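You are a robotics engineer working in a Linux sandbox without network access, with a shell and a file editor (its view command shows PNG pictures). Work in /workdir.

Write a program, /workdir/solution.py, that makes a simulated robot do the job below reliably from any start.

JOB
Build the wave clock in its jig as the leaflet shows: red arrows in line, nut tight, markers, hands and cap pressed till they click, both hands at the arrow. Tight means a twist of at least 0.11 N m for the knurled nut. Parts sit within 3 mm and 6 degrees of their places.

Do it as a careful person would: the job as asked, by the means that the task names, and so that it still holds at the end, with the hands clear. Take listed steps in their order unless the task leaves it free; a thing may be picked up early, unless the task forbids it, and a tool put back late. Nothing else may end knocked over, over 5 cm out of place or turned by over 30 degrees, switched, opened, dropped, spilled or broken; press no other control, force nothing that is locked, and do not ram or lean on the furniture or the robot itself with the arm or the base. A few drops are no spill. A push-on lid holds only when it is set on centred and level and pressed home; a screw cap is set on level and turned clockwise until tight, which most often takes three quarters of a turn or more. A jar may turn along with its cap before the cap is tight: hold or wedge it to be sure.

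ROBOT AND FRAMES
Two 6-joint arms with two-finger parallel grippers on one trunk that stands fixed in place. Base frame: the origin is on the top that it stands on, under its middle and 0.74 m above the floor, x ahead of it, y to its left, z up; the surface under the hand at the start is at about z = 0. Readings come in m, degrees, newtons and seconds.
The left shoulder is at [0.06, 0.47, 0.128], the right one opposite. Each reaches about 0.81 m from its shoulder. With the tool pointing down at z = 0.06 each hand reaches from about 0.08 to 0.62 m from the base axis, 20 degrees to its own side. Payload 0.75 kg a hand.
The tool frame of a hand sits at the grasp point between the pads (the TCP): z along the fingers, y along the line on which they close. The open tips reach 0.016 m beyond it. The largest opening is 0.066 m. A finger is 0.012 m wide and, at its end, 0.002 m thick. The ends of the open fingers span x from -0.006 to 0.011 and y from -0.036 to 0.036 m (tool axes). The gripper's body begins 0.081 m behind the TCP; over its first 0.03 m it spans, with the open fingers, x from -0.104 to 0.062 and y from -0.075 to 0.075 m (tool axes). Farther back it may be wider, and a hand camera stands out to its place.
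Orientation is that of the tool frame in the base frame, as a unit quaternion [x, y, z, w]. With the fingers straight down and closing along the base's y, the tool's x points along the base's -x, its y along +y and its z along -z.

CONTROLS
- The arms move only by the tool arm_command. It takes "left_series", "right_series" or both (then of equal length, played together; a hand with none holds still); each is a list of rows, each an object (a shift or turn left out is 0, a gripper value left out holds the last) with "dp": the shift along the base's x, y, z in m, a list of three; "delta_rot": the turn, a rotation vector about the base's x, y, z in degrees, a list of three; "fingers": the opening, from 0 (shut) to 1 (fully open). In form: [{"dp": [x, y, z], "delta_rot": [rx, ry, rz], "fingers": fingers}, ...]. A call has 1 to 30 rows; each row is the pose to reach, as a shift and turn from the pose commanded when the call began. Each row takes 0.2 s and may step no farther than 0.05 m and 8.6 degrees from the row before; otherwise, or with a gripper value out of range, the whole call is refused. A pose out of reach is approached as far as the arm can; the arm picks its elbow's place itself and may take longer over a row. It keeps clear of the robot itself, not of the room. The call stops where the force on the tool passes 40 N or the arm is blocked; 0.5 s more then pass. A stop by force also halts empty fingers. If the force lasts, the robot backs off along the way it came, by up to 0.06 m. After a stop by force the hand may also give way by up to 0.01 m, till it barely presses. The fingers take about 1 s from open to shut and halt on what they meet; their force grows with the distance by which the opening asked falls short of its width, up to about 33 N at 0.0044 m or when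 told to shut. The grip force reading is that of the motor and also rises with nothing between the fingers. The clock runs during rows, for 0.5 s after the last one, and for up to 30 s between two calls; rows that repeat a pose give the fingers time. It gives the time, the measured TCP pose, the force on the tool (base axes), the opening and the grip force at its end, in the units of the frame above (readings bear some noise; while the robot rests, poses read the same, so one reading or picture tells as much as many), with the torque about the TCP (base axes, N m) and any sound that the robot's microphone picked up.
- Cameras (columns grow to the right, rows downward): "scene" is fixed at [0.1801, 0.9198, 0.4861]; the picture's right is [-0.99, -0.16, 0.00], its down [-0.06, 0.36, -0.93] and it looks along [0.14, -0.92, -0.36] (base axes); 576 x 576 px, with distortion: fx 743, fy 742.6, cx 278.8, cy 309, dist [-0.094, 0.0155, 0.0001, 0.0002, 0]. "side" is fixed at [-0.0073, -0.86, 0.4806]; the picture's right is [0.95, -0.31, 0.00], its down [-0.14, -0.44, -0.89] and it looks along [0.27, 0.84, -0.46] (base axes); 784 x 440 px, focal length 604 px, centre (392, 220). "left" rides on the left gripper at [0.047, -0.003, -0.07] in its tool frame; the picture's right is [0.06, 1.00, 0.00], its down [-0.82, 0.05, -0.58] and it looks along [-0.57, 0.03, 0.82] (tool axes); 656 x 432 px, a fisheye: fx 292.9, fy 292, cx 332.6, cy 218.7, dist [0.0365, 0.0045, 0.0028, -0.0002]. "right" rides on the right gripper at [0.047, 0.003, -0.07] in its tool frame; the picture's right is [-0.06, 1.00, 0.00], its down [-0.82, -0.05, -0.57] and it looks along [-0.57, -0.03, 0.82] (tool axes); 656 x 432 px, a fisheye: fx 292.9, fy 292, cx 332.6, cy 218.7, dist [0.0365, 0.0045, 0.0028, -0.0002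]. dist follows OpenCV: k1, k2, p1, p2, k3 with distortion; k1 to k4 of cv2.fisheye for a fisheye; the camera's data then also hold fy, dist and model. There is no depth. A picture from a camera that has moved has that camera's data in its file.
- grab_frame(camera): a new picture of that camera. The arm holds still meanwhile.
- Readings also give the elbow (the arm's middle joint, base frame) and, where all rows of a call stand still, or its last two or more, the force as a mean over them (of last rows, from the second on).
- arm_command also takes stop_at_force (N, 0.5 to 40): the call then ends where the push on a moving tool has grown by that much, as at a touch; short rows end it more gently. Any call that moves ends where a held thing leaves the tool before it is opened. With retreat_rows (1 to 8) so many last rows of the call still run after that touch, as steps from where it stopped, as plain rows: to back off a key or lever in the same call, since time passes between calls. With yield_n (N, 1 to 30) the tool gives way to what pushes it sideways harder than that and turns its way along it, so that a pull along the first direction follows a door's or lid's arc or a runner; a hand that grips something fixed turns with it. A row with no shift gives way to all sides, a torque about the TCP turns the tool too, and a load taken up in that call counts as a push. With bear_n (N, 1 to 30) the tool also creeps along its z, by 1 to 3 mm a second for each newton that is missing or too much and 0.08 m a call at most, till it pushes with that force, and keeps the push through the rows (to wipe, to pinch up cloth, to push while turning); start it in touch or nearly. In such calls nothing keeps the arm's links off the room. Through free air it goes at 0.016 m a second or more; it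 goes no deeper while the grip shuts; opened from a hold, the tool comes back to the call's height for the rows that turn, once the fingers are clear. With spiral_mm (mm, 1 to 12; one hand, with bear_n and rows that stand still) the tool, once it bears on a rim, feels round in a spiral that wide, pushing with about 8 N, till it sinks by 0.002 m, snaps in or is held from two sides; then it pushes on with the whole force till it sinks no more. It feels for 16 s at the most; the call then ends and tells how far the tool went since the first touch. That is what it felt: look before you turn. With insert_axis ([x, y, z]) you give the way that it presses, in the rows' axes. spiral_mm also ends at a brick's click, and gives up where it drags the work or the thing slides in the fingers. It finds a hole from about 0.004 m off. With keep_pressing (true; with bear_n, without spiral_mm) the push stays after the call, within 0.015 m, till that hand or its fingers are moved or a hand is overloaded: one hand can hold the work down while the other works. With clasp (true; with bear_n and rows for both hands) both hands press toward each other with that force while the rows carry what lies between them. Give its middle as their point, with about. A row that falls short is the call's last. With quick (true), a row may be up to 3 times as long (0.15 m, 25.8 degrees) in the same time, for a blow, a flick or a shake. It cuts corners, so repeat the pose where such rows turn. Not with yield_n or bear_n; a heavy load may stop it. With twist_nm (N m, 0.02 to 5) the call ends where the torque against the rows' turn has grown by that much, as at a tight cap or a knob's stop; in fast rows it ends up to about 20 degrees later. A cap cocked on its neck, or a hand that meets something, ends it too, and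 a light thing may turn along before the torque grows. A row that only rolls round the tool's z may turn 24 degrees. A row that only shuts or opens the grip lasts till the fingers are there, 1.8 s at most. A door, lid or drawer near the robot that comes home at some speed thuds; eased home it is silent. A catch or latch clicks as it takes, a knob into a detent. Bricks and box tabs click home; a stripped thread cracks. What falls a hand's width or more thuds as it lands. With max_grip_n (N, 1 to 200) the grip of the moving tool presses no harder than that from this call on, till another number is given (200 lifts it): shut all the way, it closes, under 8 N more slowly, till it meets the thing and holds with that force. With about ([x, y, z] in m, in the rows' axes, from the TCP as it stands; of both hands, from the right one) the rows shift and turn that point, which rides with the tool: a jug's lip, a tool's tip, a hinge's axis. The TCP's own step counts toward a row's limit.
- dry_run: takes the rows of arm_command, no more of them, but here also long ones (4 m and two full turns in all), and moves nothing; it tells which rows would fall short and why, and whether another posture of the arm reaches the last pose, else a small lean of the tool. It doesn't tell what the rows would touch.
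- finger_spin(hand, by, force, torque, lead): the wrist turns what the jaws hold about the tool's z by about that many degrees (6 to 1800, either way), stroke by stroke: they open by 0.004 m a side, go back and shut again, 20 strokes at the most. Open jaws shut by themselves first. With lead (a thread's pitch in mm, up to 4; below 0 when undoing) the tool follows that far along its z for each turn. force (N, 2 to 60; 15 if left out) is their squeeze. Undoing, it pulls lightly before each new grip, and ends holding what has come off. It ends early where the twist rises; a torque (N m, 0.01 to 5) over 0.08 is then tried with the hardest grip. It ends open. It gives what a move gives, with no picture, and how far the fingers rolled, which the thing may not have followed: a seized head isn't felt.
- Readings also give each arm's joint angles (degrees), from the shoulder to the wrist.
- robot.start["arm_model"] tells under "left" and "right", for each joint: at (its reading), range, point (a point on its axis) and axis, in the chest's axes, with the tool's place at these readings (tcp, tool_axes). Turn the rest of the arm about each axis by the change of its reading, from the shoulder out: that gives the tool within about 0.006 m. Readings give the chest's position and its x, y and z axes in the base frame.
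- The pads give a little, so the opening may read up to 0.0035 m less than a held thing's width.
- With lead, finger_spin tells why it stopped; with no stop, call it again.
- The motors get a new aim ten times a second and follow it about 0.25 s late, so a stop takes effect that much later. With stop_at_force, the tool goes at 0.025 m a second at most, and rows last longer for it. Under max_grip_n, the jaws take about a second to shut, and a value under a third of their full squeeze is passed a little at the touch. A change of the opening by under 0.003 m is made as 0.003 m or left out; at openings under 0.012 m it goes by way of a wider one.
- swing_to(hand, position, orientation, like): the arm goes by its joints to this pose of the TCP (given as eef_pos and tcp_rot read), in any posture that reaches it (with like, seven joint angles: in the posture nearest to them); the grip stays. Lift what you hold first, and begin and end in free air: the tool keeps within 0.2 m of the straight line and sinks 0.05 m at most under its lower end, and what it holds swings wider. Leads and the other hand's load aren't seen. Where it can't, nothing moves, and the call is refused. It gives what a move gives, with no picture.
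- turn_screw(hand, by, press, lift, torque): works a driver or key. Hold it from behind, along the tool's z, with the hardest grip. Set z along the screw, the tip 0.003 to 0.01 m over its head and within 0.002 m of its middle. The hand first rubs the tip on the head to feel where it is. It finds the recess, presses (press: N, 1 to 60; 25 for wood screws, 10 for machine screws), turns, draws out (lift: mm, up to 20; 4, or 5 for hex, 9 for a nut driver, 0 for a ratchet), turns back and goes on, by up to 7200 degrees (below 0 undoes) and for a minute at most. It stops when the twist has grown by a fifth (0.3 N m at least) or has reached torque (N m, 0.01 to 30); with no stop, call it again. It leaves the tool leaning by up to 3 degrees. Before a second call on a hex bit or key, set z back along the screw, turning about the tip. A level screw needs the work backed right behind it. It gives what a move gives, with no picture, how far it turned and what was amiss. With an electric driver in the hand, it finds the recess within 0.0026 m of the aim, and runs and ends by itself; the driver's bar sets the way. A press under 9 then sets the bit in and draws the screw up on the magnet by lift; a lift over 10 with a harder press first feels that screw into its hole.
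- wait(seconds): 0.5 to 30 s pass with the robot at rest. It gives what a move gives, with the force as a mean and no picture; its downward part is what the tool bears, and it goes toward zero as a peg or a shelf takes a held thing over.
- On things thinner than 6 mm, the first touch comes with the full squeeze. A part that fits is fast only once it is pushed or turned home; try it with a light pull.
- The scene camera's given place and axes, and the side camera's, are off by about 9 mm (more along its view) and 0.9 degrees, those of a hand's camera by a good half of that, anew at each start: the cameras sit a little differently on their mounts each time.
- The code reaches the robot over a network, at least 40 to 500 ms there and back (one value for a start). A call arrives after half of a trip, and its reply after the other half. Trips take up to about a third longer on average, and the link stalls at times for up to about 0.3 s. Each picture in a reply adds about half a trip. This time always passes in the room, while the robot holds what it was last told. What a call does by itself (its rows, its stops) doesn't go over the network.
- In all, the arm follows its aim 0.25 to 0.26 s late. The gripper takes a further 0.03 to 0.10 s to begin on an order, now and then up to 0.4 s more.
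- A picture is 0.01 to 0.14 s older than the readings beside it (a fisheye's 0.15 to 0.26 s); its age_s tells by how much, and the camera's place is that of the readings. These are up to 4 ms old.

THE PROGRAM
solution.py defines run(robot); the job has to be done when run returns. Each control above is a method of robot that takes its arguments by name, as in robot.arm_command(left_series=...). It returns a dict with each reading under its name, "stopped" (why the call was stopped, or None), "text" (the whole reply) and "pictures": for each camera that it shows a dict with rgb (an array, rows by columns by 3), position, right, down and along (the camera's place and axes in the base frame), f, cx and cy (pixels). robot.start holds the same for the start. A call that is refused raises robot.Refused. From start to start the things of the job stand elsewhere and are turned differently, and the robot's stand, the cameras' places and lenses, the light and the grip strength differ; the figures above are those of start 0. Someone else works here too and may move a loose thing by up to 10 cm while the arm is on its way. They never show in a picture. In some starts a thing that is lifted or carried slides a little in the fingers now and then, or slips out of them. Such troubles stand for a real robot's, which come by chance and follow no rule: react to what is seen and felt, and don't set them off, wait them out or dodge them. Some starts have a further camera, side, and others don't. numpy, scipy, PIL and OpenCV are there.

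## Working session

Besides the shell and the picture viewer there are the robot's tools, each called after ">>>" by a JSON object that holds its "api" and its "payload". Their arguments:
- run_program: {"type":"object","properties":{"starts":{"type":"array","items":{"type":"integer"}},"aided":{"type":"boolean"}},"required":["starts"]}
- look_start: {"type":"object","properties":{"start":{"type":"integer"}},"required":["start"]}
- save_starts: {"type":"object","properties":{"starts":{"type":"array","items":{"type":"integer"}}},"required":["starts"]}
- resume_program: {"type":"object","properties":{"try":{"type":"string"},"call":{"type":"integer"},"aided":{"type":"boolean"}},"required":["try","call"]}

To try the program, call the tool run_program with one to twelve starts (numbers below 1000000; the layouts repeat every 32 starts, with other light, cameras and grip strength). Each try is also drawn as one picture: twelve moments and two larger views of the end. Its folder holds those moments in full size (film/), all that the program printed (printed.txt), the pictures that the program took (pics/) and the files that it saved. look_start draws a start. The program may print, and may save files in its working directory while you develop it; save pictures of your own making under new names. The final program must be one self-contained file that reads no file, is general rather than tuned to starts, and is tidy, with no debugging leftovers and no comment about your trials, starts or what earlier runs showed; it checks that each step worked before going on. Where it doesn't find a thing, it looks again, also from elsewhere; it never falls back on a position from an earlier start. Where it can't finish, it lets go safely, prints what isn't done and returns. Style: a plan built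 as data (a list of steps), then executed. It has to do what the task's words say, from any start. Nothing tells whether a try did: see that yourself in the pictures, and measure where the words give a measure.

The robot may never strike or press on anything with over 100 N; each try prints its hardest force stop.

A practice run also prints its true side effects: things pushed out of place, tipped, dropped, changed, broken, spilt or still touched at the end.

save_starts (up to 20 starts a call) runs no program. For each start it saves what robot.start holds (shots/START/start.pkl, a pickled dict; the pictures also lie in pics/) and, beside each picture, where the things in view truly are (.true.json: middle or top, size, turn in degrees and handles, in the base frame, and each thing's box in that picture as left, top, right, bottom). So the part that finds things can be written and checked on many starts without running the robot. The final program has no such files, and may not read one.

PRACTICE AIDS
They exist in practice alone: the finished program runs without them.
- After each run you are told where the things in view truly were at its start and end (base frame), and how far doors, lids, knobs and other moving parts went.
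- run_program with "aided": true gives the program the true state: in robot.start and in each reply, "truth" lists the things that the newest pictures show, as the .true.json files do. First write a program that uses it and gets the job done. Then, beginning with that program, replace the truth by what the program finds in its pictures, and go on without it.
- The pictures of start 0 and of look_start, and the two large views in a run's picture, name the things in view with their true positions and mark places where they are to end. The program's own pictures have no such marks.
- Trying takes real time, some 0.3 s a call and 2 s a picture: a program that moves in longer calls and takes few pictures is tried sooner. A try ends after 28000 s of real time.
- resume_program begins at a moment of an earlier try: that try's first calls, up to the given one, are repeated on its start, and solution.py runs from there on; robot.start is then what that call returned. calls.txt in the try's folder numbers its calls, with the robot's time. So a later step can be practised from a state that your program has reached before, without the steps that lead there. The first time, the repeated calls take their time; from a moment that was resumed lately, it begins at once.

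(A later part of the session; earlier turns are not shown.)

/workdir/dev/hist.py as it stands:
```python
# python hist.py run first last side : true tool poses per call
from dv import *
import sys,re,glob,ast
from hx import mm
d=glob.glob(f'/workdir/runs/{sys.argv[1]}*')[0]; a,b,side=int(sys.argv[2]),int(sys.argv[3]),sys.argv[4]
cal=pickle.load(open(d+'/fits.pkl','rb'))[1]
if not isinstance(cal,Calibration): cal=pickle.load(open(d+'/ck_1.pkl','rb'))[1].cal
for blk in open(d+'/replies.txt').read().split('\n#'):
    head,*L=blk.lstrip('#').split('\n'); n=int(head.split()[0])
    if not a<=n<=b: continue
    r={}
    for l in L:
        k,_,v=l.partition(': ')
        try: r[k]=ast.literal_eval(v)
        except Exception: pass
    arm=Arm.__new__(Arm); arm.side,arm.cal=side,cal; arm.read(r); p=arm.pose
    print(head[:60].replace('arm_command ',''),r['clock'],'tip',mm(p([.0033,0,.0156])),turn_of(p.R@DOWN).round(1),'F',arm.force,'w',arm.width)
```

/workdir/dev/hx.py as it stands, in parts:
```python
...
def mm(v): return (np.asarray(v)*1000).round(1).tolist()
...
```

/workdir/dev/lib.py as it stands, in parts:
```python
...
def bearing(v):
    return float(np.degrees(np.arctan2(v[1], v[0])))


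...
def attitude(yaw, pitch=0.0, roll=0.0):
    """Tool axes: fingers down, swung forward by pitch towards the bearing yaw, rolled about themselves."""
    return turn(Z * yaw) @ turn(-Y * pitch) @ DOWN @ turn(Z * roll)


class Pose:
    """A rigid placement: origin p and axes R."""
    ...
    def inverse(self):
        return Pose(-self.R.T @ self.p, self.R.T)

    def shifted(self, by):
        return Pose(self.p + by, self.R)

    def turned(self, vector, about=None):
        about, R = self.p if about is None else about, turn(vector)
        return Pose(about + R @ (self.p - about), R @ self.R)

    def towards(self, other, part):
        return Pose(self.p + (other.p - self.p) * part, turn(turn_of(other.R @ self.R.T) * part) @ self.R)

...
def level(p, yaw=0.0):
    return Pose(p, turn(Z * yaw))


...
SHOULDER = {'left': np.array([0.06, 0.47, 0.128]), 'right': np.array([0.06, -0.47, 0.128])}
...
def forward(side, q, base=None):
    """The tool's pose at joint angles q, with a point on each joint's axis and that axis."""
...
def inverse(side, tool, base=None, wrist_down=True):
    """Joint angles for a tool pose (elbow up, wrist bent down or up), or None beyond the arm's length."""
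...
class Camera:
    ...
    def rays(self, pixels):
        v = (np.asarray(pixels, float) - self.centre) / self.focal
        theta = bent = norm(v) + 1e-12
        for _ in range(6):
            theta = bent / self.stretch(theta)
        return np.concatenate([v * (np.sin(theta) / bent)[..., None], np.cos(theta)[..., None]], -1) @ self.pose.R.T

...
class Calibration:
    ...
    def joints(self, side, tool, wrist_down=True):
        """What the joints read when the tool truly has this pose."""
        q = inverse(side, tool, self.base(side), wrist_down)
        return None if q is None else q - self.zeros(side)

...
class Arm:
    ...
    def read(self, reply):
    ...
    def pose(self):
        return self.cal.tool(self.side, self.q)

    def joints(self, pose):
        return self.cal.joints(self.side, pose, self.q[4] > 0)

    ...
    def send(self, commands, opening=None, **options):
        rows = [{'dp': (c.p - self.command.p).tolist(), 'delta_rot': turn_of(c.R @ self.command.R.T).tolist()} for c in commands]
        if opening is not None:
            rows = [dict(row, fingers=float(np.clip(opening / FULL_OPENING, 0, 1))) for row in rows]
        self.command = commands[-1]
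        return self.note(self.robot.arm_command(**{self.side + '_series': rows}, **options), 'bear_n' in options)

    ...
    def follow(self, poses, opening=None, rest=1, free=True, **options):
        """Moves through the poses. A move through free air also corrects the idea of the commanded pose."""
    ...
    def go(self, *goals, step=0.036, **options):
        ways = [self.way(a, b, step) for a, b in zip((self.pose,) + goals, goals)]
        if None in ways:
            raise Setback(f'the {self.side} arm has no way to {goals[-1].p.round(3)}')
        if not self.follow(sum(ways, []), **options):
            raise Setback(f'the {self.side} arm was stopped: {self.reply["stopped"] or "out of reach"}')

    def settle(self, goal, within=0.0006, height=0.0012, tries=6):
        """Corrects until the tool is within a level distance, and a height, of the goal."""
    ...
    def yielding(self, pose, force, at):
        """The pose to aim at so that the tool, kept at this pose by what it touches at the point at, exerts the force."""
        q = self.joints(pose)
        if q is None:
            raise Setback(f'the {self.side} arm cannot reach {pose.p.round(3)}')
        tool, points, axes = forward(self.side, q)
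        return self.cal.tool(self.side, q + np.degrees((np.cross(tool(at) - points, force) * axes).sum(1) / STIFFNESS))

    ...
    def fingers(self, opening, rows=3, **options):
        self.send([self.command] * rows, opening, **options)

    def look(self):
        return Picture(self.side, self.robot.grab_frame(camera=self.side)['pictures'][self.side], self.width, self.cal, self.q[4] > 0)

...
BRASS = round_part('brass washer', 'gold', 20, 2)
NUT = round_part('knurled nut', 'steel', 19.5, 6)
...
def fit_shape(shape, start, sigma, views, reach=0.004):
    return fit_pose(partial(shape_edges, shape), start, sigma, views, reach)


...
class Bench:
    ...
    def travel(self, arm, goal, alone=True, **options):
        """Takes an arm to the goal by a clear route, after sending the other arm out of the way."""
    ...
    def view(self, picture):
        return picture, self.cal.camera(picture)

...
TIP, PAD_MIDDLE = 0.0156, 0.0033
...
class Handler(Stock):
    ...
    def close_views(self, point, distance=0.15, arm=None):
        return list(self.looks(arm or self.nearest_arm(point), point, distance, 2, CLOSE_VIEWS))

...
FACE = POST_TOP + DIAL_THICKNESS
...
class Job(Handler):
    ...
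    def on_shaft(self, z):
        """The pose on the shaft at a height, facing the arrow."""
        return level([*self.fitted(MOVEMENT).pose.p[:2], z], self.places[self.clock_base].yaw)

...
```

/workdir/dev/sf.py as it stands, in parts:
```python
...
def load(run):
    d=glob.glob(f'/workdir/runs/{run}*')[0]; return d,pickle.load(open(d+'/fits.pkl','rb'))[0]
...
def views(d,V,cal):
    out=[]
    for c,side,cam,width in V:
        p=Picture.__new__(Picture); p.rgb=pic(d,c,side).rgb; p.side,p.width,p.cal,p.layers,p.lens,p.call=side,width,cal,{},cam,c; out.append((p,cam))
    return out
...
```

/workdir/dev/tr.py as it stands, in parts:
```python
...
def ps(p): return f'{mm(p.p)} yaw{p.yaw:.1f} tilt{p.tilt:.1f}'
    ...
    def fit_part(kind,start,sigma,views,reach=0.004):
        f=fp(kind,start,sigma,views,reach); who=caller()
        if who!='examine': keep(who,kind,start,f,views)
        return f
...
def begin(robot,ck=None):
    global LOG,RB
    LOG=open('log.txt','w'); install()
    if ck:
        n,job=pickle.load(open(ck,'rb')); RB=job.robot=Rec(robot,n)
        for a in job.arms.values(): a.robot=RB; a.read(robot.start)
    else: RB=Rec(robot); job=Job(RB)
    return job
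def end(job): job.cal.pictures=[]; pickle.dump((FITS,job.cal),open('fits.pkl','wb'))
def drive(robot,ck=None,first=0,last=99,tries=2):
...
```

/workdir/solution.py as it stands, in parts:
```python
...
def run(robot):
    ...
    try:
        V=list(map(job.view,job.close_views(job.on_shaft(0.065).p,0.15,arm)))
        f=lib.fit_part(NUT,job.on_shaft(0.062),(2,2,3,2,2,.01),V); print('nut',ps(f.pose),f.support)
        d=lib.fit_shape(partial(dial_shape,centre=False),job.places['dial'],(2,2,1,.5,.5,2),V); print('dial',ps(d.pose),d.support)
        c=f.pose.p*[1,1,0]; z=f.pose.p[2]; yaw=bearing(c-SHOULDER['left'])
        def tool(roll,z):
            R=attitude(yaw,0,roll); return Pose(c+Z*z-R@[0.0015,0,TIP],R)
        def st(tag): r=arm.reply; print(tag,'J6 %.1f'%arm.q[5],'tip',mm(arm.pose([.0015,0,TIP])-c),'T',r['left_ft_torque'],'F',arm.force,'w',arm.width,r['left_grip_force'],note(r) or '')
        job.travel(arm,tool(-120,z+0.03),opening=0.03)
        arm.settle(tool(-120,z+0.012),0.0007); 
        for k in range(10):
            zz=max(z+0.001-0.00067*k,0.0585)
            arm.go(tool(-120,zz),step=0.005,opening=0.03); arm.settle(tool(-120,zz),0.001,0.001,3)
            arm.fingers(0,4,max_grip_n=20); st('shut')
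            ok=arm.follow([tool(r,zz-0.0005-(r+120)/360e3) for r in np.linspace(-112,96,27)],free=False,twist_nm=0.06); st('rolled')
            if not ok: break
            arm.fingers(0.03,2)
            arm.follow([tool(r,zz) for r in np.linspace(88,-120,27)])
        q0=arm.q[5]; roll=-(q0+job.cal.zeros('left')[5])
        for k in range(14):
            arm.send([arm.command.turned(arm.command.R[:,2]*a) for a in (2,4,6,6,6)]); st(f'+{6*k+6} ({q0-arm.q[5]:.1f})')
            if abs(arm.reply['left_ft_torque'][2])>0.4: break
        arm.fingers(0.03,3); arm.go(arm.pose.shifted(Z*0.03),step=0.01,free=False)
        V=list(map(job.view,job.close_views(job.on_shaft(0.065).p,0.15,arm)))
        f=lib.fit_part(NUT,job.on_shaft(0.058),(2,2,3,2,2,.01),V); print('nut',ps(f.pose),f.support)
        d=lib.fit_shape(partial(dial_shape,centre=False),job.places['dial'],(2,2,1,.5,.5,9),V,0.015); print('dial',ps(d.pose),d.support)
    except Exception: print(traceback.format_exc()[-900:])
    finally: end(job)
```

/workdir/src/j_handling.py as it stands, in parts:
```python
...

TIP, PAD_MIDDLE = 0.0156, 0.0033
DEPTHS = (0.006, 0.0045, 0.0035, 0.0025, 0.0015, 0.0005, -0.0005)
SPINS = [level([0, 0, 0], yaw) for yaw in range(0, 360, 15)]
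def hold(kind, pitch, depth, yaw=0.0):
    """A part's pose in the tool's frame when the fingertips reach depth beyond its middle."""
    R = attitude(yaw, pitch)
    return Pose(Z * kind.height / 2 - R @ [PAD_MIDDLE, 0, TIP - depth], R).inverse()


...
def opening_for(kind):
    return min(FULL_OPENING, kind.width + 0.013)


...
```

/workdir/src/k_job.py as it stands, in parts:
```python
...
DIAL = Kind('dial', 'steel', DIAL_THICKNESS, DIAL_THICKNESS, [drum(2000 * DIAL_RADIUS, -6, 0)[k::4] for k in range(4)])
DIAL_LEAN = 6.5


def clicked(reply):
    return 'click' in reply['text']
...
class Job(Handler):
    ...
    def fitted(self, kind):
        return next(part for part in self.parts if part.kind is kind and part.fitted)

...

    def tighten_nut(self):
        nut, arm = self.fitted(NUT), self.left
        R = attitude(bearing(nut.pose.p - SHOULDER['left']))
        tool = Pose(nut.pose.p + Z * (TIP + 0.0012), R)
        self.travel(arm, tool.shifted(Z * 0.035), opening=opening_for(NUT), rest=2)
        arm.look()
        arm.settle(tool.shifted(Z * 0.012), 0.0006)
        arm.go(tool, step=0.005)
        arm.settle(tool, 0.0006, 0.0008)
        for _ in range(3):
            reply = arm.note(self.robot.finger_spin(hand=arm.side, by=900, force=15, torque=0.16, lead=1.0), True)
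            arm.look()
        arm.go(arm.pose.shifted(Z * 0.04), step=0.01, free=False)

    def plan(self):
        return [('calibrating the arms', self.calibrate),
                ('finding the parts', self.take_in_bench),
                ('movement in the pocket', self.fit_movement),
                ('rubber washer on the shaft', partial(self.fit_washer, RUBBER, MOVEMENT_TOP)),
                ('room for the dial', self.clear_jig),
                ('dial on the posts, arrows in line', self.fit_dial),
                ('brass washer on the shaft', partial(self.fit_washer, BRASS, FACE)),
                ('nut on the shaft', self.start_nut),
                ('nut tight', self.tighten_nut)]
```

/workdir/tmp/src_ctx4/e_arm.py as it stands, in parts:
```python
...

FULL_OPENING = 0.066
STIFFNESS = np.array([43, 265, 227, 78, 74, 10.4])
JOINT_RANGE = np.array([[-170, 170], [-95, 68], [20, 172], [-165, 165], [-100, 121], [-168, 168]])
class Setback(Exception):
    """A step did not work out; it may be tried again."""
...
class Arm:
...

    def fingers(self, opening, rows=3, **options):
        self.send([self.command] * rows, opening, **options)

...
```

```bash
cd /workdir/runs; head -14 022_start6/printed.txt; cd ../dev; python sf.py 022_start6:229:run 022_start6:314:run:0 2>&1 | tail -3; grep -n fit ../runs/022_start6/log.txt
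```

```text
nut [353.4, 50.4, 61.3] yaw-0.1 tilt0.7 0.8861788617886179
dial [353.8, 49.9, 55.6] yaw-0.1 tilt0.1 0.9364548494983278
shut J6 122.1 tip [0.5, 0.1, 63.0] T [-0.18, -0.14, 0.0] F [-2.8  5.2 -1.1] w 0.0183 17.5 
rolled J6 -93.7 tip [0.0, -1.1, 62.5] T [0.08, 0.04, 0.02] F [ 4.7 -6.3  2.5] w 0.0183 17.6 
shut J6 122.1 tip [0.3, 0.1, 60.9] T [0.17, 0.09, 0.03] F [ 4.7 -7.  -0.3] w 0.0174 18.5 
rolled J6 -93.8 tip [0.4, -0.3, 60.7] T [-0.11, -0.12, 0.0] F [ 2.2 -3.6  1.4] w 0.0174 18.6 
shut J6 122.0 tip [0.7, -0.4, 61.4] T [0.2, 0.11, 0.02] F [ 6.1 -7.6  1.7] w 0.0177 18.2 
rolled J6 -93.8 tip [0.3, -0.2, 60.9] T [-0.06, -0.08, 0.05] F [ 3.2 -3.   0.3] w 0.0177 17.6 
shut J6 122.1 tip [-0.1, -0.3, 60.3] T [-0.14, -0.14, 0.0] F [ 1.5 -3.3  1.2] w 0.0183 17.9 
rolled J6 -93.6 tip [0.6, 0.4, 59.9] T [0.0, -0.03, 0.06] F [ 4.6 -4.7  0.2] w 0.0183 17.7 
shut J6 122.1 tip [0.1, 0.1, 59.9] T [-0.08, -0.12, -0.04] F [ 3.7 -3.4  0.4] w 0.0186 17.1 
rolled J6 -93.7 tip [0.3, 0.1, 59.4] T [-0.15, -0.15, 0.02] F [-0.3 -0.1 -0.4] w 0.0186 17.8 
shut J6 122.1 tip [0.1, 0.3, 59.3] T [-0.08, -0.08, -0.01] F [ 0.6 -1.3 -0.4] w 0.018 18.1 
rolled J6 -93.7 tip [0.5, -0.3, 58.9] T [0.22, 0.09, -0.02] F [ 5.3 -7.8  0.3] w 0.0174 18.7 
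    n,w,what,f,V=max(S,key=lambda f:f[3].count or f[3].support) if len(who)<2 else S[int(who[1])]
                 ~~~^^^^^^^^^^^^^^^^^^^^^^^^^^^^^^^^^^^^^^^^^^^
ValueError: max() iterable argument is empty
1:#230   fit run knurled nut d [-0.9, 0.8, -0.7] [0.7 0.2 0. ] sup 0.89/109 -> [353.4, 50.4, 61.3] yaw-0.1 tilt0.7
2:#230   fit run dial_shape d [-0.6, -1.2, 0.6] [ 0.1 -0.  -0. ] sup 0.94/280 -> [353.8, 49.9, 55.6] yaw-0.1 tilt0.1
3:#314   fit run knurled nut d [-0.8, 1.5, -1.4] [-2.6 -1.5  0. ] sup 0.66/81 -> [353.5, 51.1, 56.6] yaw-0.1 tilt3.0
4:#314   fit run dial_shape d [-0.3, -0.1, 0.5] [ 0.1 -0.1  0.1] sup 0.95/281 -> [354.1, 51.1, 55.5] yaw-0.1 tilt0.1
```

```bash
cd /workdir; python - <<'E'
s=open('solution.py').read()
s=s.replace("for k in range(10):","for k in range(14):").replace("st('shut')","").replace("st('rolled')","st('rolled') if k>6 else 0").replace("z+0.001-0.00067*k","z+0.001-0.0005*k")
s=s.replace("for k in range(14):\n            arm.send([arm.command.turned(arm.command.R[:,2]*a) for a in (2,4,6,6,6)]); st(f'+{6*k+6} ({q0-arm.q[5]:.1f})')","arm.fingers(0,3,max_grip_n=200)\n        for k in range(12):\n            arm.send([arm.command.turned(arm.command.R[:,2]*a) for a in (2,4,6,6,6)]); st(f'+{6*k+6} ({q0-arm.q[5]:.1f})')")
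s=s.replace("r['left_ft_torque'],'F',arm.force,'w',arm.width,r['left_grip_force']","r['left_ft_torque'][2],'w',arm.width,r['left_grip_force']").replace("'tip',mm(arm.pose([.0015,0,TIP])-c),","'z %.1f'%(1000*arm.pose([.0015,0,TIP])[2]),")
open('solution.py','w').write(s)
E
```

```text
(no output)
```

>>> {"api": "resume_program", "payload": {"try": "021_start6", "call": 225}}

```text
start 6: the program ran to its end; ended at 866 s after 94 calls; force stops 0; side effects: none; picture: runs/023_start6/film.png
truly, at the start (base frame, m): clock movement middle [0.287, -0.346, 0.027], turned -15.0 degrees; poured clock dial middle [0.279, 0.329, 0.043], turned -115.0 degrees; rubber washer middle [0.41, -0.145, 0.018], turned -90.0 degrees; brass washer middle [0.41, -0.205, 0.017], turned -90.0 degrees; knurled nut middle [0.41, -0.265, 0.019], turned -90.0 degrees; large hour marker middle [0.163, -0.083, 0.008], turned 75.0 degrees; large hour marker middle [0.252, -0.17, 0.014], turned -90.0 degrees; large hour marker middle [0.102, -0.148, 0.008], turned -138.0 degrees; large hour marker middle [0.166, -0.303, 0.008], turned -93.0 degrees; small hour marker middle [0.384, -0.087, 0.008], turned -11.0 degrees; small hour marker middle [0.292, -0.17, 0.014], turned -90.0 degrees; small hour marker middle [0.292, -0.21, 0.014], turned -90.0 degrees; small hour marker middle [0.292, -0.25, 0.014], turned -90.0 degrees; small hour marker middle [0.37, -0.133, 0.006], turned 96.0 degrees; small hour marker middle [0.332, -0.17, 0.014], turned -90.0 degrees; small hour marker middle [0.332, -0.21, 0.014], turned -90.0 degrees
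truly, at the end (base frame, m): clock movement middle [0.361, 0.05, 0.057], turned -91.0 degrees; poured clock dial middle [0.35, 0.05, 0.052], turned -93.0 degrees; brass washer middle [0.35, 0.05, 0.056], turned -56.0 degrees; knurled nut middle [0.35, 0.05, 0.059], turned -85.0 degrees; large hour marker middle [0.163, -0.083, 0.008], turned 75.0 degrees; large hour marker middle [0.252, -0.17, 0.014], turned -90.0 degrees; large hour marker middle [0.102, -0.148, 0.008], turned -138.0 degrees; large hour marker middle [0.166, -0.303, 0.008], turned -93.0 degrees; small hour marker middle [0.384, -0.087, 0.008], turned -11.0 degrees; small hour marker middle [0.292, -0.17, 0.014], turned -90.0 degrees; small hour marker middle [0.292, -0.21, 0.014], turned -90.0 degrees; small hour marker middle [0.292, -0.25, 0.014], turned -90.0 degrees; small hour marker middle [0.37, -0.133, 0.006], turned 96.0 degrees; small hour marker middle [0.332, -0.17, 0.014], turned -90.0 degrees; small hour marker middle [0.332, -0.21, 0.014], turned -90.0 degrees; small hour marker middle [0.352, -0.302, 0.008], turned 67.0 degrees
nut [353.4, 50.4, 61.2] yaw-0.1 tilt0.6 0.8780487804878049
dial [353.8, 49.9, 55.6] yaw-0.2 tilt0.1 0.9364548494983278
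rolled J6 -93.7 z 58.6 T -0.05 w 0.018 19.6 
rolled J6 -93.6 z 58.4 T -0.01 w 0.0186 18.4 
rolled J6 -93.5 z 58.1 T 0.04 w 0.0174 18.4 
rolled J6 104.9 z 59.3 T -0.04 w 0.0177 19.0 ['stopped in row 3 (left hand): the torque grew by the amount asked; the commanded pose is now the measured one']
+6 (4.4) J6 100.6 z 59.2 T 0.21 w 0.0174 33.3 
+12 (10.0) J6 94.9 z 59.3 T 0.23 w 0.0174 32.6 
+18 (15.9) J6 89.0 z 59.4 T 0.28 w 0.0174 33.5 
+24 (21.5) J6 83.4 z 59.3 T 0.32 w 0.0174 32.4 
+30 (27.4) J6 77.5 z 59.4 T 0.34 w 0.0177 33.5 
+36 (33.8) J6 71.1 z 59.5 T 0.27 w 0.018 33.0 
+42 (39.9) J6 65.0 z 59.6 T 0.23 w 0.018 33.2 
+48 (46.5) J6 58.5 z 59.8 T 0.14 w 0.018 32.7 
+54 (53.0) J6 51.9 z 59.7 T 0.08 w 0.0177 33.1 
+60 (59.4) J6 45.5 z 59.5 T 0.02 w 0.017 33.7 
+66 (63.9) J6 41.0 z 59.4 T 0.25 w 0.017 33.2 
+72 (68.8) J6 36.1 z 59.3 T 0.4 w 0.017 32.7 
nut [353.5, 50.9, 56.7] yaw-0.1 tilt2.8 0.7804878048780488
dial [354.5, 50.2, 55.8] yaw-3.1 tilt0.2 0.6296296296296297
```

```bash
cd /workdir/dev; python sf.py 023_start6:230:nut 023_start6:319:nut; cd ..; python - <<'E'
s=open('solution.py').read()
s=s.replace("st(f'+{6*k+6} ({q0-arm.q[5]:.1f})')","st(f'+{4*k+4} ({q0-arm.q[5]:.1f})'); dl()").replace("for a in (2,4,6,6,6)","for a in (2,4,4,4,4,4)").replace("for k in range(12):","for k in range(9):")
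s=s.replace("        job.travel(arm,tool(-120","""        def dl():
            V=[job.view(arm.look())]; d=lib.fit_shape(partial(dial_shape,centre=False),job.places['dial'],(2,2,1,.5,.5,4),V); print('      dial',ps(d.pose),'%.2f'%d.support,d.count,d.sigma[5].round(2)); job.places['dial']=level([*d.pose.p[:2],FACE],d.pose.yaw)
        job.travel(arm,tool(-120""")
s=s.replace("st('rolled') if k>6 else 0","(st('rolled'),dl()) if k>7 else 0")
open('solution.py','w').write(s)
E
```

```text
(no output)
```

View /workdir/tmp/m.png

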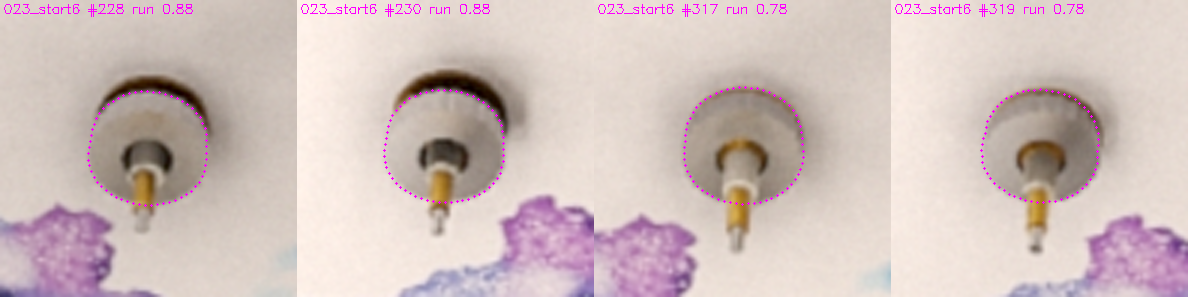

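>>> {"api": "resume_program", "payload": {"try": "021_start6", "call": 225}}

```text
start 6: the program ran to its end; ended at 871 s after 106 calls; force stops 0; side effects: none; picture: runs/024_start6/film.png
truly, at the start (base frame, m): clock movement middle [0.287, -0.346, 0.027], turned -15.0 degrees; poured clock dial middle [0.279, 0.329, 0.043], turned -115.0 degrees; rubber washer middle [0.41, -0.145, 0.018], turned -90.0 degrees; brass washer middle [0.41, -0.205, 0.017], turned -90.0 degrees; knurled nut middle [0.41, -0.265, 0.019], turned -90.0 degrees; large hour marker middle [0.163, -0.083, 0.008], turned 75.0 degrees; large hour marker middle [0.252, -0.17, 0.014], turned -90.0 degrees; large hour marker middle [0.102, -0.148, 0.008], turned -138.0 degrees; large hour marker middle [0.166, -0.303, 0.008], turned -93.0 degrees; small hour marker middle [0.384, -0.087, 0.008], turned -11.0 degrees; small hour marker middle [0.292, -0.17, 0.014], turned -90.0 degrees; small hour marker middle [0.292, -0.21, 0.014], turned -90.0 degrees; small hour marker middle [0.292, -0.25, 0.014], turned -90.0 degrees; small hour marker middle [0.37, -0.133, 0.006], turned 96.0 degrees; small hour marker middle [0.332, -0.17, 0.014], turned -90.0 degrees; small hour marker middle [0.332, -0.21, 0.014], turned -90.0 degrees
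truly, at the end (base frame, m): clock movement middle [0.361, 0.05, 0.057], turned -91.0 degrees; poured clock dial middle [0.35, 0.051, 0.052], turned -94.0 degrees; brass washer middle [0.35, 0.051, 0.056], turned -57.0 degrees; knurled nut middle [0.35, 0.05, 0.059], turned -88.0 degrees; large hour marker middle [0.163, -0.083, 0.008], turned 75.0 degrees; large hour marker middle [0.252, -0.17, 0.014], turned -90.0 degrees; large hour marker middle [0.102, -0.148, 0.008], turned -138.0 degrees; large hour marker middle [0.166, -0.303, 0.008], turned -93.0 degrees; small hour marker middle [0.384, -0.087, 0.008], turned -11.0 degrees; small hour marker middle [0.292, -0.17, 0.014], turned -90.0 degrees; small hour marker middle [0.292, -0.21, 0.014], turned -90.0 degrees; small hour marker middle [0.292, -0.25, 0.014], turned -90.0 degrees; small hour marker middle [0.37, -0.133, 0.006], turned 96.0 degrees; small hour marker middle [0.332, -0.17, 0.014], turned -90.0 degrees; small hour marker middle [0.332, -0.21, 0.014], turned -90.0 degrees; small hour marker middle [0.352, -0.302, 0.008], turned 67.0 degrees
nut [353.4, 50.5, 61.3] yaw-0.1 tilt0.7 0.8870967741935484
dial [353.8, 49.9, 55.6] yaw-0.1 tilt0.1 0.9326599326599326
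rolled J6 -93.4 z 58.8 T 0.04 w 0.0183 17.1 
      dial [354.8, 50.5, 56.0] yaw-0.4 tilt0.2 0.38 29 0.17
rolled J6 -93.2 z 58.4 T 0.03 w 0.0174 18.1 
      dial [354.7, 50.4, 56.1] yaw-0.8 tilt0.2 0.40 31 0.59
rolled J6 105.8 z 59.5 T -0.03 w 0.0177 18.5 ['stopped in row 3 (left hand): the torque grew by the amount asked; the commanded pose is now the measured one']
      dial [353.9, 51.1, 56.0] yaw-1.1 tilt0.0 0.34 27 0.64
+4 (2.4) J6 103.4 z 59.5 T 0.15 w 0.017 33.5 
      dial [353.7, 51.2, 55.9] yaw-1.5 tilt0.1 0.34 26 0.26
+8 (5.7) J6 100.1 z 59.5 T 0.22 w 0.017 33.2 
      dial [353.6, 51.6, 56.0] yaw-1.8 tilt0.2 0.36 27 0.3
+12 (9.5) J6 96.3 z 59.6 T 0.25 w 0.017 33.9 
      dial [353.9, 51.2, 56.0] yaw-2.2 tilt0.1 0.42 29 0.31
+16 (13.4) J6 92.4 z 59.7 T 0.28 w 0.017 33.1 
      dial [354.5, 51.3, 56.1] yaw-3.3 tilt0.2 0.47 34 0.16
+20 (16.9) J6 88.9 z 59.8 T 0.32 w 0.017 32.9 
      dial [354.4, 51.1, 55.8] yaw-4.1 tilt0.1 0.71 53 0.11
+24 (21.1) J6 84.7 z 59.8 T 0.36 w 0.017 32.6 
      dial [354.0, 50.9, 56.0] yaw-4.3 tilt0.1 0.90 70 0.05
+28 (24.9) J6 80.9 z 59.9 T 0.39 w 0.017 32.8 
      dial [353.7, 50.9, 56.2] yaw-4.3 tilt0.2 0.87 68 0.05
+32 (28.6) J6 77.3 z 60.0 T 0.41 w 0.017 32.8 
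      dial [353.9, 51.3, 56.1] yaw-4.4 tilt0.2 0.95 74 0.05
nut [353.4, 51.3, 56.7] yaw-4.3 tilt3.0 0.5983606557377049
dial [353.9, 51.2, 55.7] yaw-4.2 tilt0.1 0.9288135593220339
```

```bash
cd /workdir/dev; cat > q1.py <<'E'
from sf import *
from hx import mm
d=glob.glob('/workdir/runs/024*')[0]; F,cal=pickle.load(open(d+'/fits.pkl','rb'))
for n,who,what,f,V in F:
    if who=='dl':
        v=views(d,V,cal); sh=partial(dial_shape,centre=False)
        g=max((fit_shape(sh,level([*f.pose.p[:2],FACE],y),(2,2,1,.5,.5,4),v) for y in range(-6,3,1)),key=lambda g:g.count)
        print(n,mm(g.pose.p),round(g.pose.yaw,2),round(g.support,2))
E
python q1.py; python hist.py 024_start6 232 310 left | awk '{print $1,$2,$3,$4,$5,$6,$7,$8,$9,$10,$11,$12,$13,$14,$15,$16,$17,$18,$19,$20,$21}' | grep -E 'twist|max_grip' | cut -c1-150
```

```text
296 [354.2, 50.7, 56.0] -3.42 0.97
302 [354.1, 50.7, 56.0] -3.73 0.99
308 [354.0, 51.3, 55.8] -3.7 0.87
311 [353.7, 51.0, 55.7] -4.08 0.86
313 [353.8, 51.3, 55.9] -4.07 0.82
315 [353.9, 51.1, 55.9] -4.16 0.8
317 [354.0, 51.0, 56.0] -4.19 0.83
319 [354.0, 51.3, 55.7] -4.29 0.88
321 [354.0, 50.9, 56.0] -4.28 0.9
323 [353.7, 50.9, 56.2] -4.33 0.86
325 [353.9, 51.3, 56.1] -4.38 0.95
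238 {'max_grip_n': 20} [4] 584.4 tip [353.0, 48.5, 62.6] [-0.1 0.2 64.9] F [-0.4 1.3 0.8] w 0.0183   
239 {'twist_nm': 0.06} [30] 592.8 tip [355.9, 50.4, 62.1] [ 0.2 -0.3 -150.9] F [ 5.1 -7.5 4.7] w 0.0183 
245 {'max_grip_n': 20} [4] 608.7 tip [353.2, 48.6, 61.3] [-0.1 -0.1 64.9] F [ 5.3 -7.5 -0.1] w 0.0174  
246 {'twist_nm': 0.06} [30] 619.1 tip [355.6, 50.7, 61.0] [ 0.1 -0. -151. ] F [ 7.6 -9.7 1.6] w 0.0174
253 {'max_grip_n': 20} [4] 636.8 tip [352.8, 48.9, 61.6] [-0. 0. 64.9] F [-0.9 1.6 -0.3] w 0.018   
254 {'twist_nm': 0.06} [30] 645.6 tip [355.7, 50.6, 61.1] [ -0. -0.1 -151.1] F [ 2.4 0.1 -0.5] w 0.018 
260 {'max_grip_n': 20} [4] 661.2 tip [353.1, 50.0, 60.8] [ 0.2 -0.1 65.2] F [ 3.4 -3.1 0.1] w 0.0186 
261 {'twist_nm': 0.06} [30] 672.9 tip [355.0, 50.3, 60.0] [ -0.1 -0.1 -150.9] F [ 4.9 -7.7 -0.4] w 0.0186 
267 {'max_grip_n': 20} [4] 688.9 tip [352.7, 49.2, 60.2] [ 0. -0.1 65. ] F [ 4.6 -6.2 -1.6] w 0.0183
268 {'twist_nm': 0.06} [30] 698.9 tip [354.9, 51.4, 59.9] [ 0. 0.1 -150.8] F [ 5.5 -6. 0. ] w 0.0183
275 {'max_grip_n': 20} [4] 716.5 tip [353.1, 48.6, 60.9] [-0.2 0.1 65.1] F [ 2. -2.9 0. ] w 0.0174 
276 {'twist_nm': 0.06} [30] 726.5 tip [355.6, 50.9, 60.3] [ 0.3 -0.1 -151. ] F [ 0.9 0. -3.4] w 0.0174
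281 {'max_grip_n': 20} [4] 739.4 tip [353.1, 48.9, 59.8] [-0.1 0.1 64.9] F [-0.1 -0.4 0.3] w 0.0177   
282 {'twist_nm': 0.06} [30] 748.6 tip [355.4, 50.7, 59.4] [ 0.5 0.1 -151.2] F [ 5.3 -9. 2.3] w 0.0177 
288 {'max_grip_n': 20} [4] 763.6 tip [353.0, 49.4, 59.5] [ 0.1 0.1 64.9] F [-1.4 2.5 -0.3] w 0.0183  
289 {'twist_nm': 0.06} [30] 773.6 tip [355.1, 50.5, 59.2] [ 0.3 0. -151.1] F [-0.2 -1. -1.6] w 0.0183  
294 {'max_grip_n': 20} [4] 786.6 tip [352.8, 48.7, 59.2] [-0.1 -0. 64.9] F [ 1.3 0.1 -0.2] w 0.0183  
295 {'twist_nm': 0.06} [30] 796.6 tip [355.7, 50.8, 58.8] [ 0.1 -0.1 -150.8] F [ 5.2 -7. 4.7] w 0.0183 
300 {'max_grip_n': 20} [4] 809.9 tip [352.8, 49.0, 59.0] [-0. -0.1 65. ] F [-0.2 2.1 -0.1] w 0.0177  
301 {'twist_nm': 0.06} [30] 821.9 tip [355.8, 50.6, 58.4] [ 0.1 -0. -150.6] F [ 0.4 -0.8 -1.1] w 0.0174 
306 {'max_grip_n': 20} [4] 834.4 tip [353.3, 49.2, 59.5] [-0. -0.1 65. ] F [-1.6 1.9 0.6] w 0.0177  
307 {'twist_nm': 0.06} [30] 836.0 tip [353.5, 49.2, 59.5] [-0.2 0.1 48.9] F [ 2.9 -3.9 2.2] w 0.0177  
309 {'max_grip_n': 200} [3] 837.8 tip [353.6, 49.2, 59.6] [-0.3 0.1 49.2] F [ 1.9 -3.4 2. ] w 0.0174 
```

```bash
cd /workdir; cat > solution.py <<'E'
import sys; sys.path.insert(0,'/workdir/dev')
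from tr import *
import tr
def run(robot):
    job=begin(robot,'/workdir/runs/021_start6/ck_7.pkl'); arm=job.left
    try:
        V=list(map(job.view,job.close_views(job.on_shaft(0.065).p,0.15,arm)))
        f=lib.fit_part(NUT,job.on_shaft(0.062),(2,2,3,2,2,.01),V); print('nut',ps(f.pose),f.support)
        c=f.pose.p*[1,1,0]; z=f.pose.p[2]; yaw=bearing(c-SHOULDER['left'])
        def tool(roll,z):
            R=attitude(yaw,0,roll); return Pose(c+Z*z-R@[0,0,TIP],R)
        def st(tag): r=arm.reply; return f"{tag} J6 {arm.q[5]:.1f} {mm(arm.pose([0,0,TIP])-c)} T {r['left_ft_torque'][2]} w {arm.width}"
        def dl():
            V=[job.view(arm.look())]; p=job.places['dial']; d=max((lib.fit_shape(partial(dial_shape,centre=False),p.turned(Z*y),(2,2,1,.5,.5,4),V) for y in(-3,-1.5,0,1.5)),key=lambda f:f.count); job.places['dial']=level([*d.pose.p[:2],FACE],d.pose.yaw)
            return f'dial {mm(d.pose.p-c)[:2]} {d.pose.yaw:.1f} {d.support:.2f}'
        job.travel(arm,tool(-120,z+0.03),opening=0.03)
        arm.settle(tool(-120,z+0.012),0.0007); 
        for k in range(14):
            zz=max(z+0.0015-0.0005*k,0.059)
            arm.go(tool(-120,zz),step=0.005,opening=0.03); arm.settle(tool(-120,zz),0.0007,0.001,4)
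            arm.fingers(0,4,max_grip_n=20); a=st('shut')
            arm.send([arm.command.turned(arm.command.R[:,2]*r) for r in np.linspace(8,232,29)],twist_nm=0.06); ok=not arm.cut_short; print(a,'|',st(''),dl())
            if not ok: break
            arm.fingers(0.03,2)
            arm.follow([tool(r,zz) for r in np.linspace(104,-120,29)])
        q0=arm.q[5]
        arm.fingers(0,3,max_grip_n=200)
        for k in range(4):
            arm.send([arm.command.turned(arm.command.R[:,2]*a) for a in (2,4,4,4,4,4)]); print(st(f'+{4*k+4} ({q0-arm.q[5]:.1f})'),dl())
        arm.fingers(0.03,3); arm.go(arm.pose.shifted(Z*0.03),step=0.01,free=False)
    except Exception: print(traceback.format_exc()[-900:])
    finally: end(job)
E
```

```text
(no output)
```

>>> {"api": "resume_program", "payload": {"try": "021_start6", "call": 225}}

```text
start 6: the program ran to its end; ended at 806 s after 97 calls; force stops 0; side effects: none; picture: runs/025_start6/film.png
truly, at the start (base frame, m): clock movement middle [0.287, -0.346, 0.027], turned -15.0 degrees; poured clock dial middle [0.279, 0.329, 0.043], turned -115.0 degrees; rubber washer middle [0.41, -0.145, 0.018], turned -90.0 degrees; brass washer middle [0.41, -0.205, 0.017], turned -90.0 degrees; knurled nut middle [0.41, -0.265, 0.019], turned -90.0 degrees; large hour marker middle [0.163, -0.083, 0.008], turned 75.0 degrees; large hour marker middle [0.252, -0.17, 0.014], turned -90.0 degrees; large hour marker middle [0.102, -0.148, 0.008], turned -138.0 degrees; large hour marker middle [0.166, -0.303, 0.008], turned -93.0 degrees; small hour marker middle [0.384, -0.087, 0.008], turned -11.0 degrees; small hour marker middle [0.292, -0.17, 0.014], turned -90.0 degrees; small hour marker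 middle [0.292, -0.21, 0.014], turned -90.0 degrees; small hour marker middle [0.292, -0.25, 0.014], turned -90.0 degrees; small hour marker middle [0.37, -0.133, 0.006], turned 96.0 degrees; small hour marker middle [0.332, -0.17, 0.014], turned -90.0 degrees; small hour marker middle [0.332, -0.21, 0.014], turned -90.0 degrees
truly, at the end (base frame, m): clock movement middle [0.361, 0.05, 0.057], turned -91.0 degrees; poured clock dial middle [0.35, 0.05, 0.052], turned -94.0 degrees; brass washer middle [0.35, 0.05, 0.056], turned -56.0 degrees; knurled nut middle [0.35, 0.05, 0.059], turned -64.0 degrees; large hour marker middle [0.163, -0.083, 0.008], turned 75.0 degrees; large hour marker middle [0.252, -0.17, 0.014], turned -90.0 degrees; large hour marker middle [0.102, -0.148, 0.008], turned -138.0 degrees; large hour marker middle [0.166, -0.303, 0.008], turned -93.0 degrees; small hour marker middle [0.384, -0.087, 0.008], turned -11.0 degrees; small hour marker middle [0.292, -0.17, 0.014], turned -90.0 degrees; small hour marker middle [0.292, -0.21, 0.014], turned -90.0 degrees; small hour marker middle [0.292, -0.25, 0.014], turned -90.0 degrees; small hour marker middle [0.37, -0.133, 0.006], turned 96.0 degrees; small hour marker middle [0.332, -0.17, 0.014], turned -90.0 degrees; small hour marker middle [0.332, -0.21, 0.014], turned -90.0 degrees; small hour marker middle [0.352, -0.302, 0.008], turned 67.0 degrees
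nut [353.4, 50.5, 61.3] yaw-0.1 tilt0.7 0.8870967741935484
shut J6 122.2 [0.5, 0.1, 63.1] T -0.02 w 0.018 |  J6 -109.2 [-0.3, -0.7, 63.2] T 0.03 w 0.018 dial [0.2, -0.3] -0.2 0.92
shut J6 122.4 [0.3, -0.0, 61.6] T -0.03 w 0.0186 |  J6 -109.1 [0.0, -0.1, 61.4] T -0.01 w 0.0186 dial [-0.0, -0.1] 0.1 0.92
shut J6 122.3 [0.3, -0.2, 62.4] T 0.01 w 0.0183 |  J6 -109.6 [0.6, -0.5, 62.3] T 0.01 w 0.0183 dial [0.2, -0.1] -0.9 0.93
shut J6 122.3 [0.4, -0.1, 61.5] T 0.01 w 0.0183 |  J6 -109.6 [0.2, -0.5, 61.1] T -0.02 w 0.0183 dial [0.2, -0.3] -1.0 0.95
shut J6 122.0 [0.5, -0.3, 61.1] T 0.0 w 0.0174 |  J6 -109.7 [0.8, -0.4, 61.0] T 0.0 w 0.0174 dial [0.5, -0.5] -1.6 0.97
shut J6 122.1 [0.2, -0.4, 60.7] T 0.0 w 0.017 |  J6 -109.5 [0.7, -0.7, 60.2] T 0.04 w 0.017 dial [0.5, -0.7] -2.4 0.94
shut J6 122.1 [0.3, 0.2, 59.8] T 0.01 w 0.0177 |  J6 -109.3 [0.2, -0.4, 59.4] T 0.05 w 0.0174 dial [0.0, 0.3] -2.1 0.96
shut J6 122.3 [0.3, 0.3, 60.1] T -0.02 w 0.0177 |  J6 -109.6 [0.5, -0.7, 60.0] T 0.0 w 0.017 dial [0.5, -0.2] -2.4 0.93
shut J6 122.2 [0.4, -0.6, 60.0] T -0.02 w 0.0174 |  J6 -109.3 [0.8, 0.2, 59.4] T 0.04 w 0.017 dial [-0.0, 0.0] -2.4 0.91
shut J6 122.1 [0.7, -0.3, 59.0] T -0.02 w 0.0177 |  J6 29.8 [0.7, -0.7, 59.0] T -0.1 w 0.017 dial [0.6, 0.2] -2.3 0.91
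+4 (2.5) J6 27.3 [0.7, -0.6, 59.0] T 0.12 w 0.017 dial [0.6, 0.3] -2.5 0.91
+8 (6.4) J6 23.4 [0.6, -0.5, 59.0] T 0.13 w 0.017 dial [0.5, 0.2] -3.6 0.85
+12 (10.0) J6 19.8 [0.7, -0.6, 59.1] T 0.13 w 0.017 dial [0.3, 0.2] -3.6 0.88
+16 (14.0) J6 15.8 [0.7, -0.5, 59.1] T 0.2 w 0.017 dial [0.3, 0.3] -3.6 0.95
```

```bash
cd /workdir; python - <<'E'
s=open('solution.py').read()
old=s[s.index("            arm.send([arm.command.turned(arm.command.R[:,2]*r) for r in np.linspace(8,232,29)]"):s.index("            if not ok: break")]
new='''            free=arm.command; p=arm.pose; J=lambda pose: forward('left',arm.joints(pose))[0]
            a0,a1=J(p),J(arm.yielding(p,-8*Z,(0,0,TIP))); down=Pose(free.p+a1.p-a0.p,a1.R@a0.R.T@free.R)
            arm.send([free.towards(down,.5),down]+[down@level([0,0,0],r) for r in np.linspace(8.3,216,26)]+[free.towards(down,.5)@level([0,0,0],216),free@level([0,0,0],216)],twist_nm=0.06); ok=not arm.cut_short; print(a,'|',st(''),dl())
'''
s=s.replace(old,new).replace("np.linspace(104,-120,29)","np.linspace(88,-120,27)").replace("range(4):\n            arm.send","range(6):\n            arm.send")
open('solution.py','w').write(s)
E
```

```text
(no output)
```

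>>> {"api": "resume_program", "payload": {"try": "021_start6", "call": 225}}

```text
start 6: the program ran to its end; ended at 613 s after 29 calls; force stops 0; side effects: none; picture: runs/026_start6/film.png
truly, at the start (base frame, m): clock movement middle [0.287, -0.346, 0.027], turned -15.0 degrees; poured clock dial middle [0.279, 0.329, 0.043], turned -115.0 degrees; rubber washer middle [0.41, -0.145, 0.018], turned -90.0 degrees; brass washer middle [0.41, -0.205, 0.017], turned -90.0 degrees; knurled nut middle [0.41, -0.265, 0.019], turned -90.0 degrees; large hour marker middle [0.163, -0.083, 0.008], turned 75.0 degrees; large hour marker middle [0.252, -0.17, 0.014], turned -90.0 degrees; large hour marker middle [0.102, -0.148, 0.008], turned -138.0 degrees; large hour marker middle [0.166, -0.303, 0.008], turned -93.0 degrees; small hour marker middle [0.384, -0.087, 0.008], turned -11.0 degrees; small hour marker middle [0.292, -0.17, 0.014], turned -90.0 degrees; small hour marker middle [0.292, -0.21, 0.014], turned -90.0 degrees; small hour marker middle [0.292, -0.25, 0.014], turned -90.0 degrees; small hour marker middle [0.37, -0.133, 0.006], turned 96.0 degrees; small hour marker middle [0.332, -0.17, 0.014], turned -90.0 degrees; small hour marker middle [0.332, -0.21, 0.014], turned -90.0 degrees
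truly, at the end (base frame, m): clock movement middle [0.361, 0.05, 0.057], turned -90.0 degrees; poured clock dial middle [0.35, 0.05, 0.052], turned -90.0 degrees; brass washer middle [0.35, 0.05, 0.056], turned -52.0 degrees; knurled nut middle [0.35, 0.05, 0.063], turned 98.0 degrees; large hour marker middle [0.163, -0.083, 0.008], turned 75.0 degrees; large hour marker middle [0.252, -0.17, 0.014], turned -90.0 degrees; large hour marker middle [0.102, -0.148, 0.008], turned -138.0 degrees; large hour marker middle [0.166, -0.303, 0.008], turned -93.0 degrees; small hour marker middle [0.384, -0.087, 0.008], turned -11.0 degrees; small hour marker middle [0.292, -0.17, 0.014], turned -90.0 degrees; small hour marker middle [0.292, -0.21, 0.014], turned -90.0 degrees; small hour marker middle [0.292, -0.25, 0.014], turned -90.0 degrees; small hour marker middle [0.37, -0.133, 0.006], turned 96.0 degrees; small hour marker middle [0.332, -0.17, 0.014], turned -90.0 degrees; small hour marker middle [0.332, -0.21, 0.014], turned -90.0 degrees; small hour marker middle [0.352, -0.302, 0.008], turned 67.0 degrees
nut [353.4, 50.4, 61.2] yaw-0.1 tilt0.5 0.8852459016393442
shut J6 122.1 [0.4, 0.0, 63.0] T 0.0 w 0.018 |  J6 -68.2 [-0.3, -0.5, 61.4] T -0.04 w 0.017 dial [-0.2, 0.1] -0.2 0.93
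+4 (3.7) J6 -71.9 [-0.2, -0.6, 61.3] T -0.03 w 0.017 dial [-0.2, 0.0] -0.2 0.90
+8 (7.7) J6 -75.9 [-0.4, -0.5, 61.4] T 0.02 w 0.017 dial [-0.2, 0.3] -0.3 0.94
+12 (11.4) J6 -79.6 [-0.4, -0.5, 61.4] T 0.02 w 0.017 dial [-0.2, 0.1] -0.3 0.93
+16 (15.8) J6 -84.0 [-0.3, -0.6, 61.4] T 0.04 w 0.017 dial [-0.1, -0.1] -0.5 0.93
+20 (19.6) J6 -87.8 [-0.4, -0.5, 61.4] T 0.05 w 0.017 dial [-0.1, -0.1] -0.4 0.95
+24 (23.7) J6 -91.9 [-0.5, -0.4, 61.3] T 0.01 w 0.017 dial [0.0, 0.1] -0.4 0.96
```

```bash
cd /workdir; python - <<'E'
p='src/e_arm.py'; s=open(p).read()
s=s.replace('''    def fingers(self, opening, rows=3, **options):''','''    def bearing_down(self, force):
        """The present command, changed so that the fingertips bear down on what they hold."""
        slack, loaded = (forward(self.side, self.joints(pose))[0] for pose in (self.pose, self.yielding(self.pose, -Z * force, Z * TIP)))
        return loaded @ slack.inverse() @ self.command

    @property
    def twist(self):
        """The torque against a clockwise turn of the downward hand."""
        return self.reply[self.side + '_ft_torque'][2]

    def fingers(self, opening, rows=3, **options):''')
s=s.replace("FULL_OPENING = 0.066\n","FULL_OPENING, TIP, PAD_MIDDLE = 0.066, 0.0156, 0.0033\n")
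open(p,'w').write(s)
p='src/j_handling.py'; s=open(p).read()
s=s.replace("TIP, PAD_MIDDLE = 0.0156, 0.0033\n","")
open(p,'w').write(s)
p='src/k_job.py'; s=open(p).read()
old=s[s.index("    def tighten_nut(self):"):s.index("    def plan(self):")]
new='''    def see_on_shaft(self, kind, z, arm):
        """How a part that should sit on the shaft at the height z shows in close views."""
        views = list(map(self.view, self.close_views(self.on_shaft(z).p, 0.15, arm)))
        return max((fit_part(kind, self.on_shaft(z + lift), (1.5, 1.5, 3, 1, 1, 0.01), views) for lift in (-0.003, 0, 0.003)), key=lambda fit: fit.count)

    def nut_holds(self, arm):
        """Turns the gripped nut on by small steps; tells whether it took the full twist twice running."""
        arm.fingers(0, 3, max_grip_n=200)
        twists = []
        while len(twists) < 3 or (len(twists) < 12 and max(twists[-2:]) > 0.08):
            arm.send([arm.command @ level([0, 0, 0], roll) for roll in (1.5, 3, 3, 3, 3)])
            twists.append(arm.twist)
            if len(twists) > 1 and min(twists[-2:]) > NUT_TWIST:
                return True
        return False

    def tighten_nut(self):
        """Runs the nut down stroke by stroke, bearing on it so that the clock stays still, until it takes the twist."""
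        nut, arm = self.fitted(NUT), self.left
        nut.pose = level(self.see_on_shaft(NUT, nut.pose.p[2], arm).pose.p)
        yaw, opening = bearing(nut.pose.p - SHOULDER['left']), opening_for(NUT)

        def tool(roll):
            return Pose([*nut.pose.p[:2], TIP + max(nut.pose.p[2] + 0.0015, NUT_SEAT + 0.0022)], attitude(yaw, 0, roll))

        self.travel(arm, tool(-120).shifted(Z * 0.03), opening=opening)
        arm.settle(tool(-120).shifted(Z * 0.012), 0.001, 0.002)
        for _ in range(20):
            arm.go(tool(-120), step=0.005)
            arm.settle(tool(-120), 0.0008, 0.001, 4)
            arm.fingers(0, 4, max_grip_n=20)
            if abs(arm.width - NUT.width) > 0.004:
                raise Setback('the nut was not gripped')
            slack, loaded = arm.command, arm.bearing_down(6)
            stroke = [(0.5, 0), (1, 0), *((1, roll) for roll in np.linspace(8.3, 216, 26)), (0.5, 216), (0, 216)]
            arm.send([slack.towards(loaded, part) @ level([0, 0, 0], roll) for part, roll in stroke], twist_nm=0.1)
            tight = (arm.cut_short or arm.twist > 0.1) and self.nut_holds(arm)
            DEBUG(self, arm)
            arm.fingers(opening, 2, max_grip_n=200)
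            nut.pose.p[2] = max(NUT_SEAT, nut.pose.p[2] - 0.0005)
            if tight:
                arm.go(arm.pose.shifted(Z * 0.035), step=0.01, free=False)
                break
        else:
            raise Setback('the nut does not get tight')
        seen = self.see_on_shaft(NUT, NUT_SEAT, arm)
        if seen.pose.p[2] > NUT_SEAT + 0.002:
            raise Setback('the nut is not down on its washer')

'''
s=s.replace(old,new).replace("DIAL_LEAN = 6.5\n","DIAL_LEAN = 6.5\nNUT_SEAT, NUT_TWIST = FACE + BRASS.height, 0.19\ndef DEBUG(job, arm): pass\n")
open(p,'w').write(s)
E
sh build.sh; cat > solution.py <<'E'
import sys; sys.path.insert(0,'/workdir/dev')
from tr import *
import tr
def dl(job,arm):
    r=arm.reply; V=[job.view(arm.look())]; p=job.places['dial']; d=max((lib.fit_shape(partial(dial_shape,centre=False),p.turned(Z*y),(2,2,1,.5,.5,4),V) for y in(-3,-1.5,0,1.5)),key=lambda f:f.count); job.places['dial']=level([*d.pose.p[:2],FACE],d.pose.yaw)
    print(f"J6 {arm.q[5]:.1f} {mm(arm.pose([0,0,TIP]))} T {arm.twist} w {arm.width} dial {mm(d.pose.p)[:2]} {d.pose.yaw:.1f} {d.support:.2f}")
lib.DEBUG=dl
def run(robot): drive(robot,'/workdir/runs/021_start6/ck_7.pkl',8,8,1)
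E
```

```text
(no output)
```

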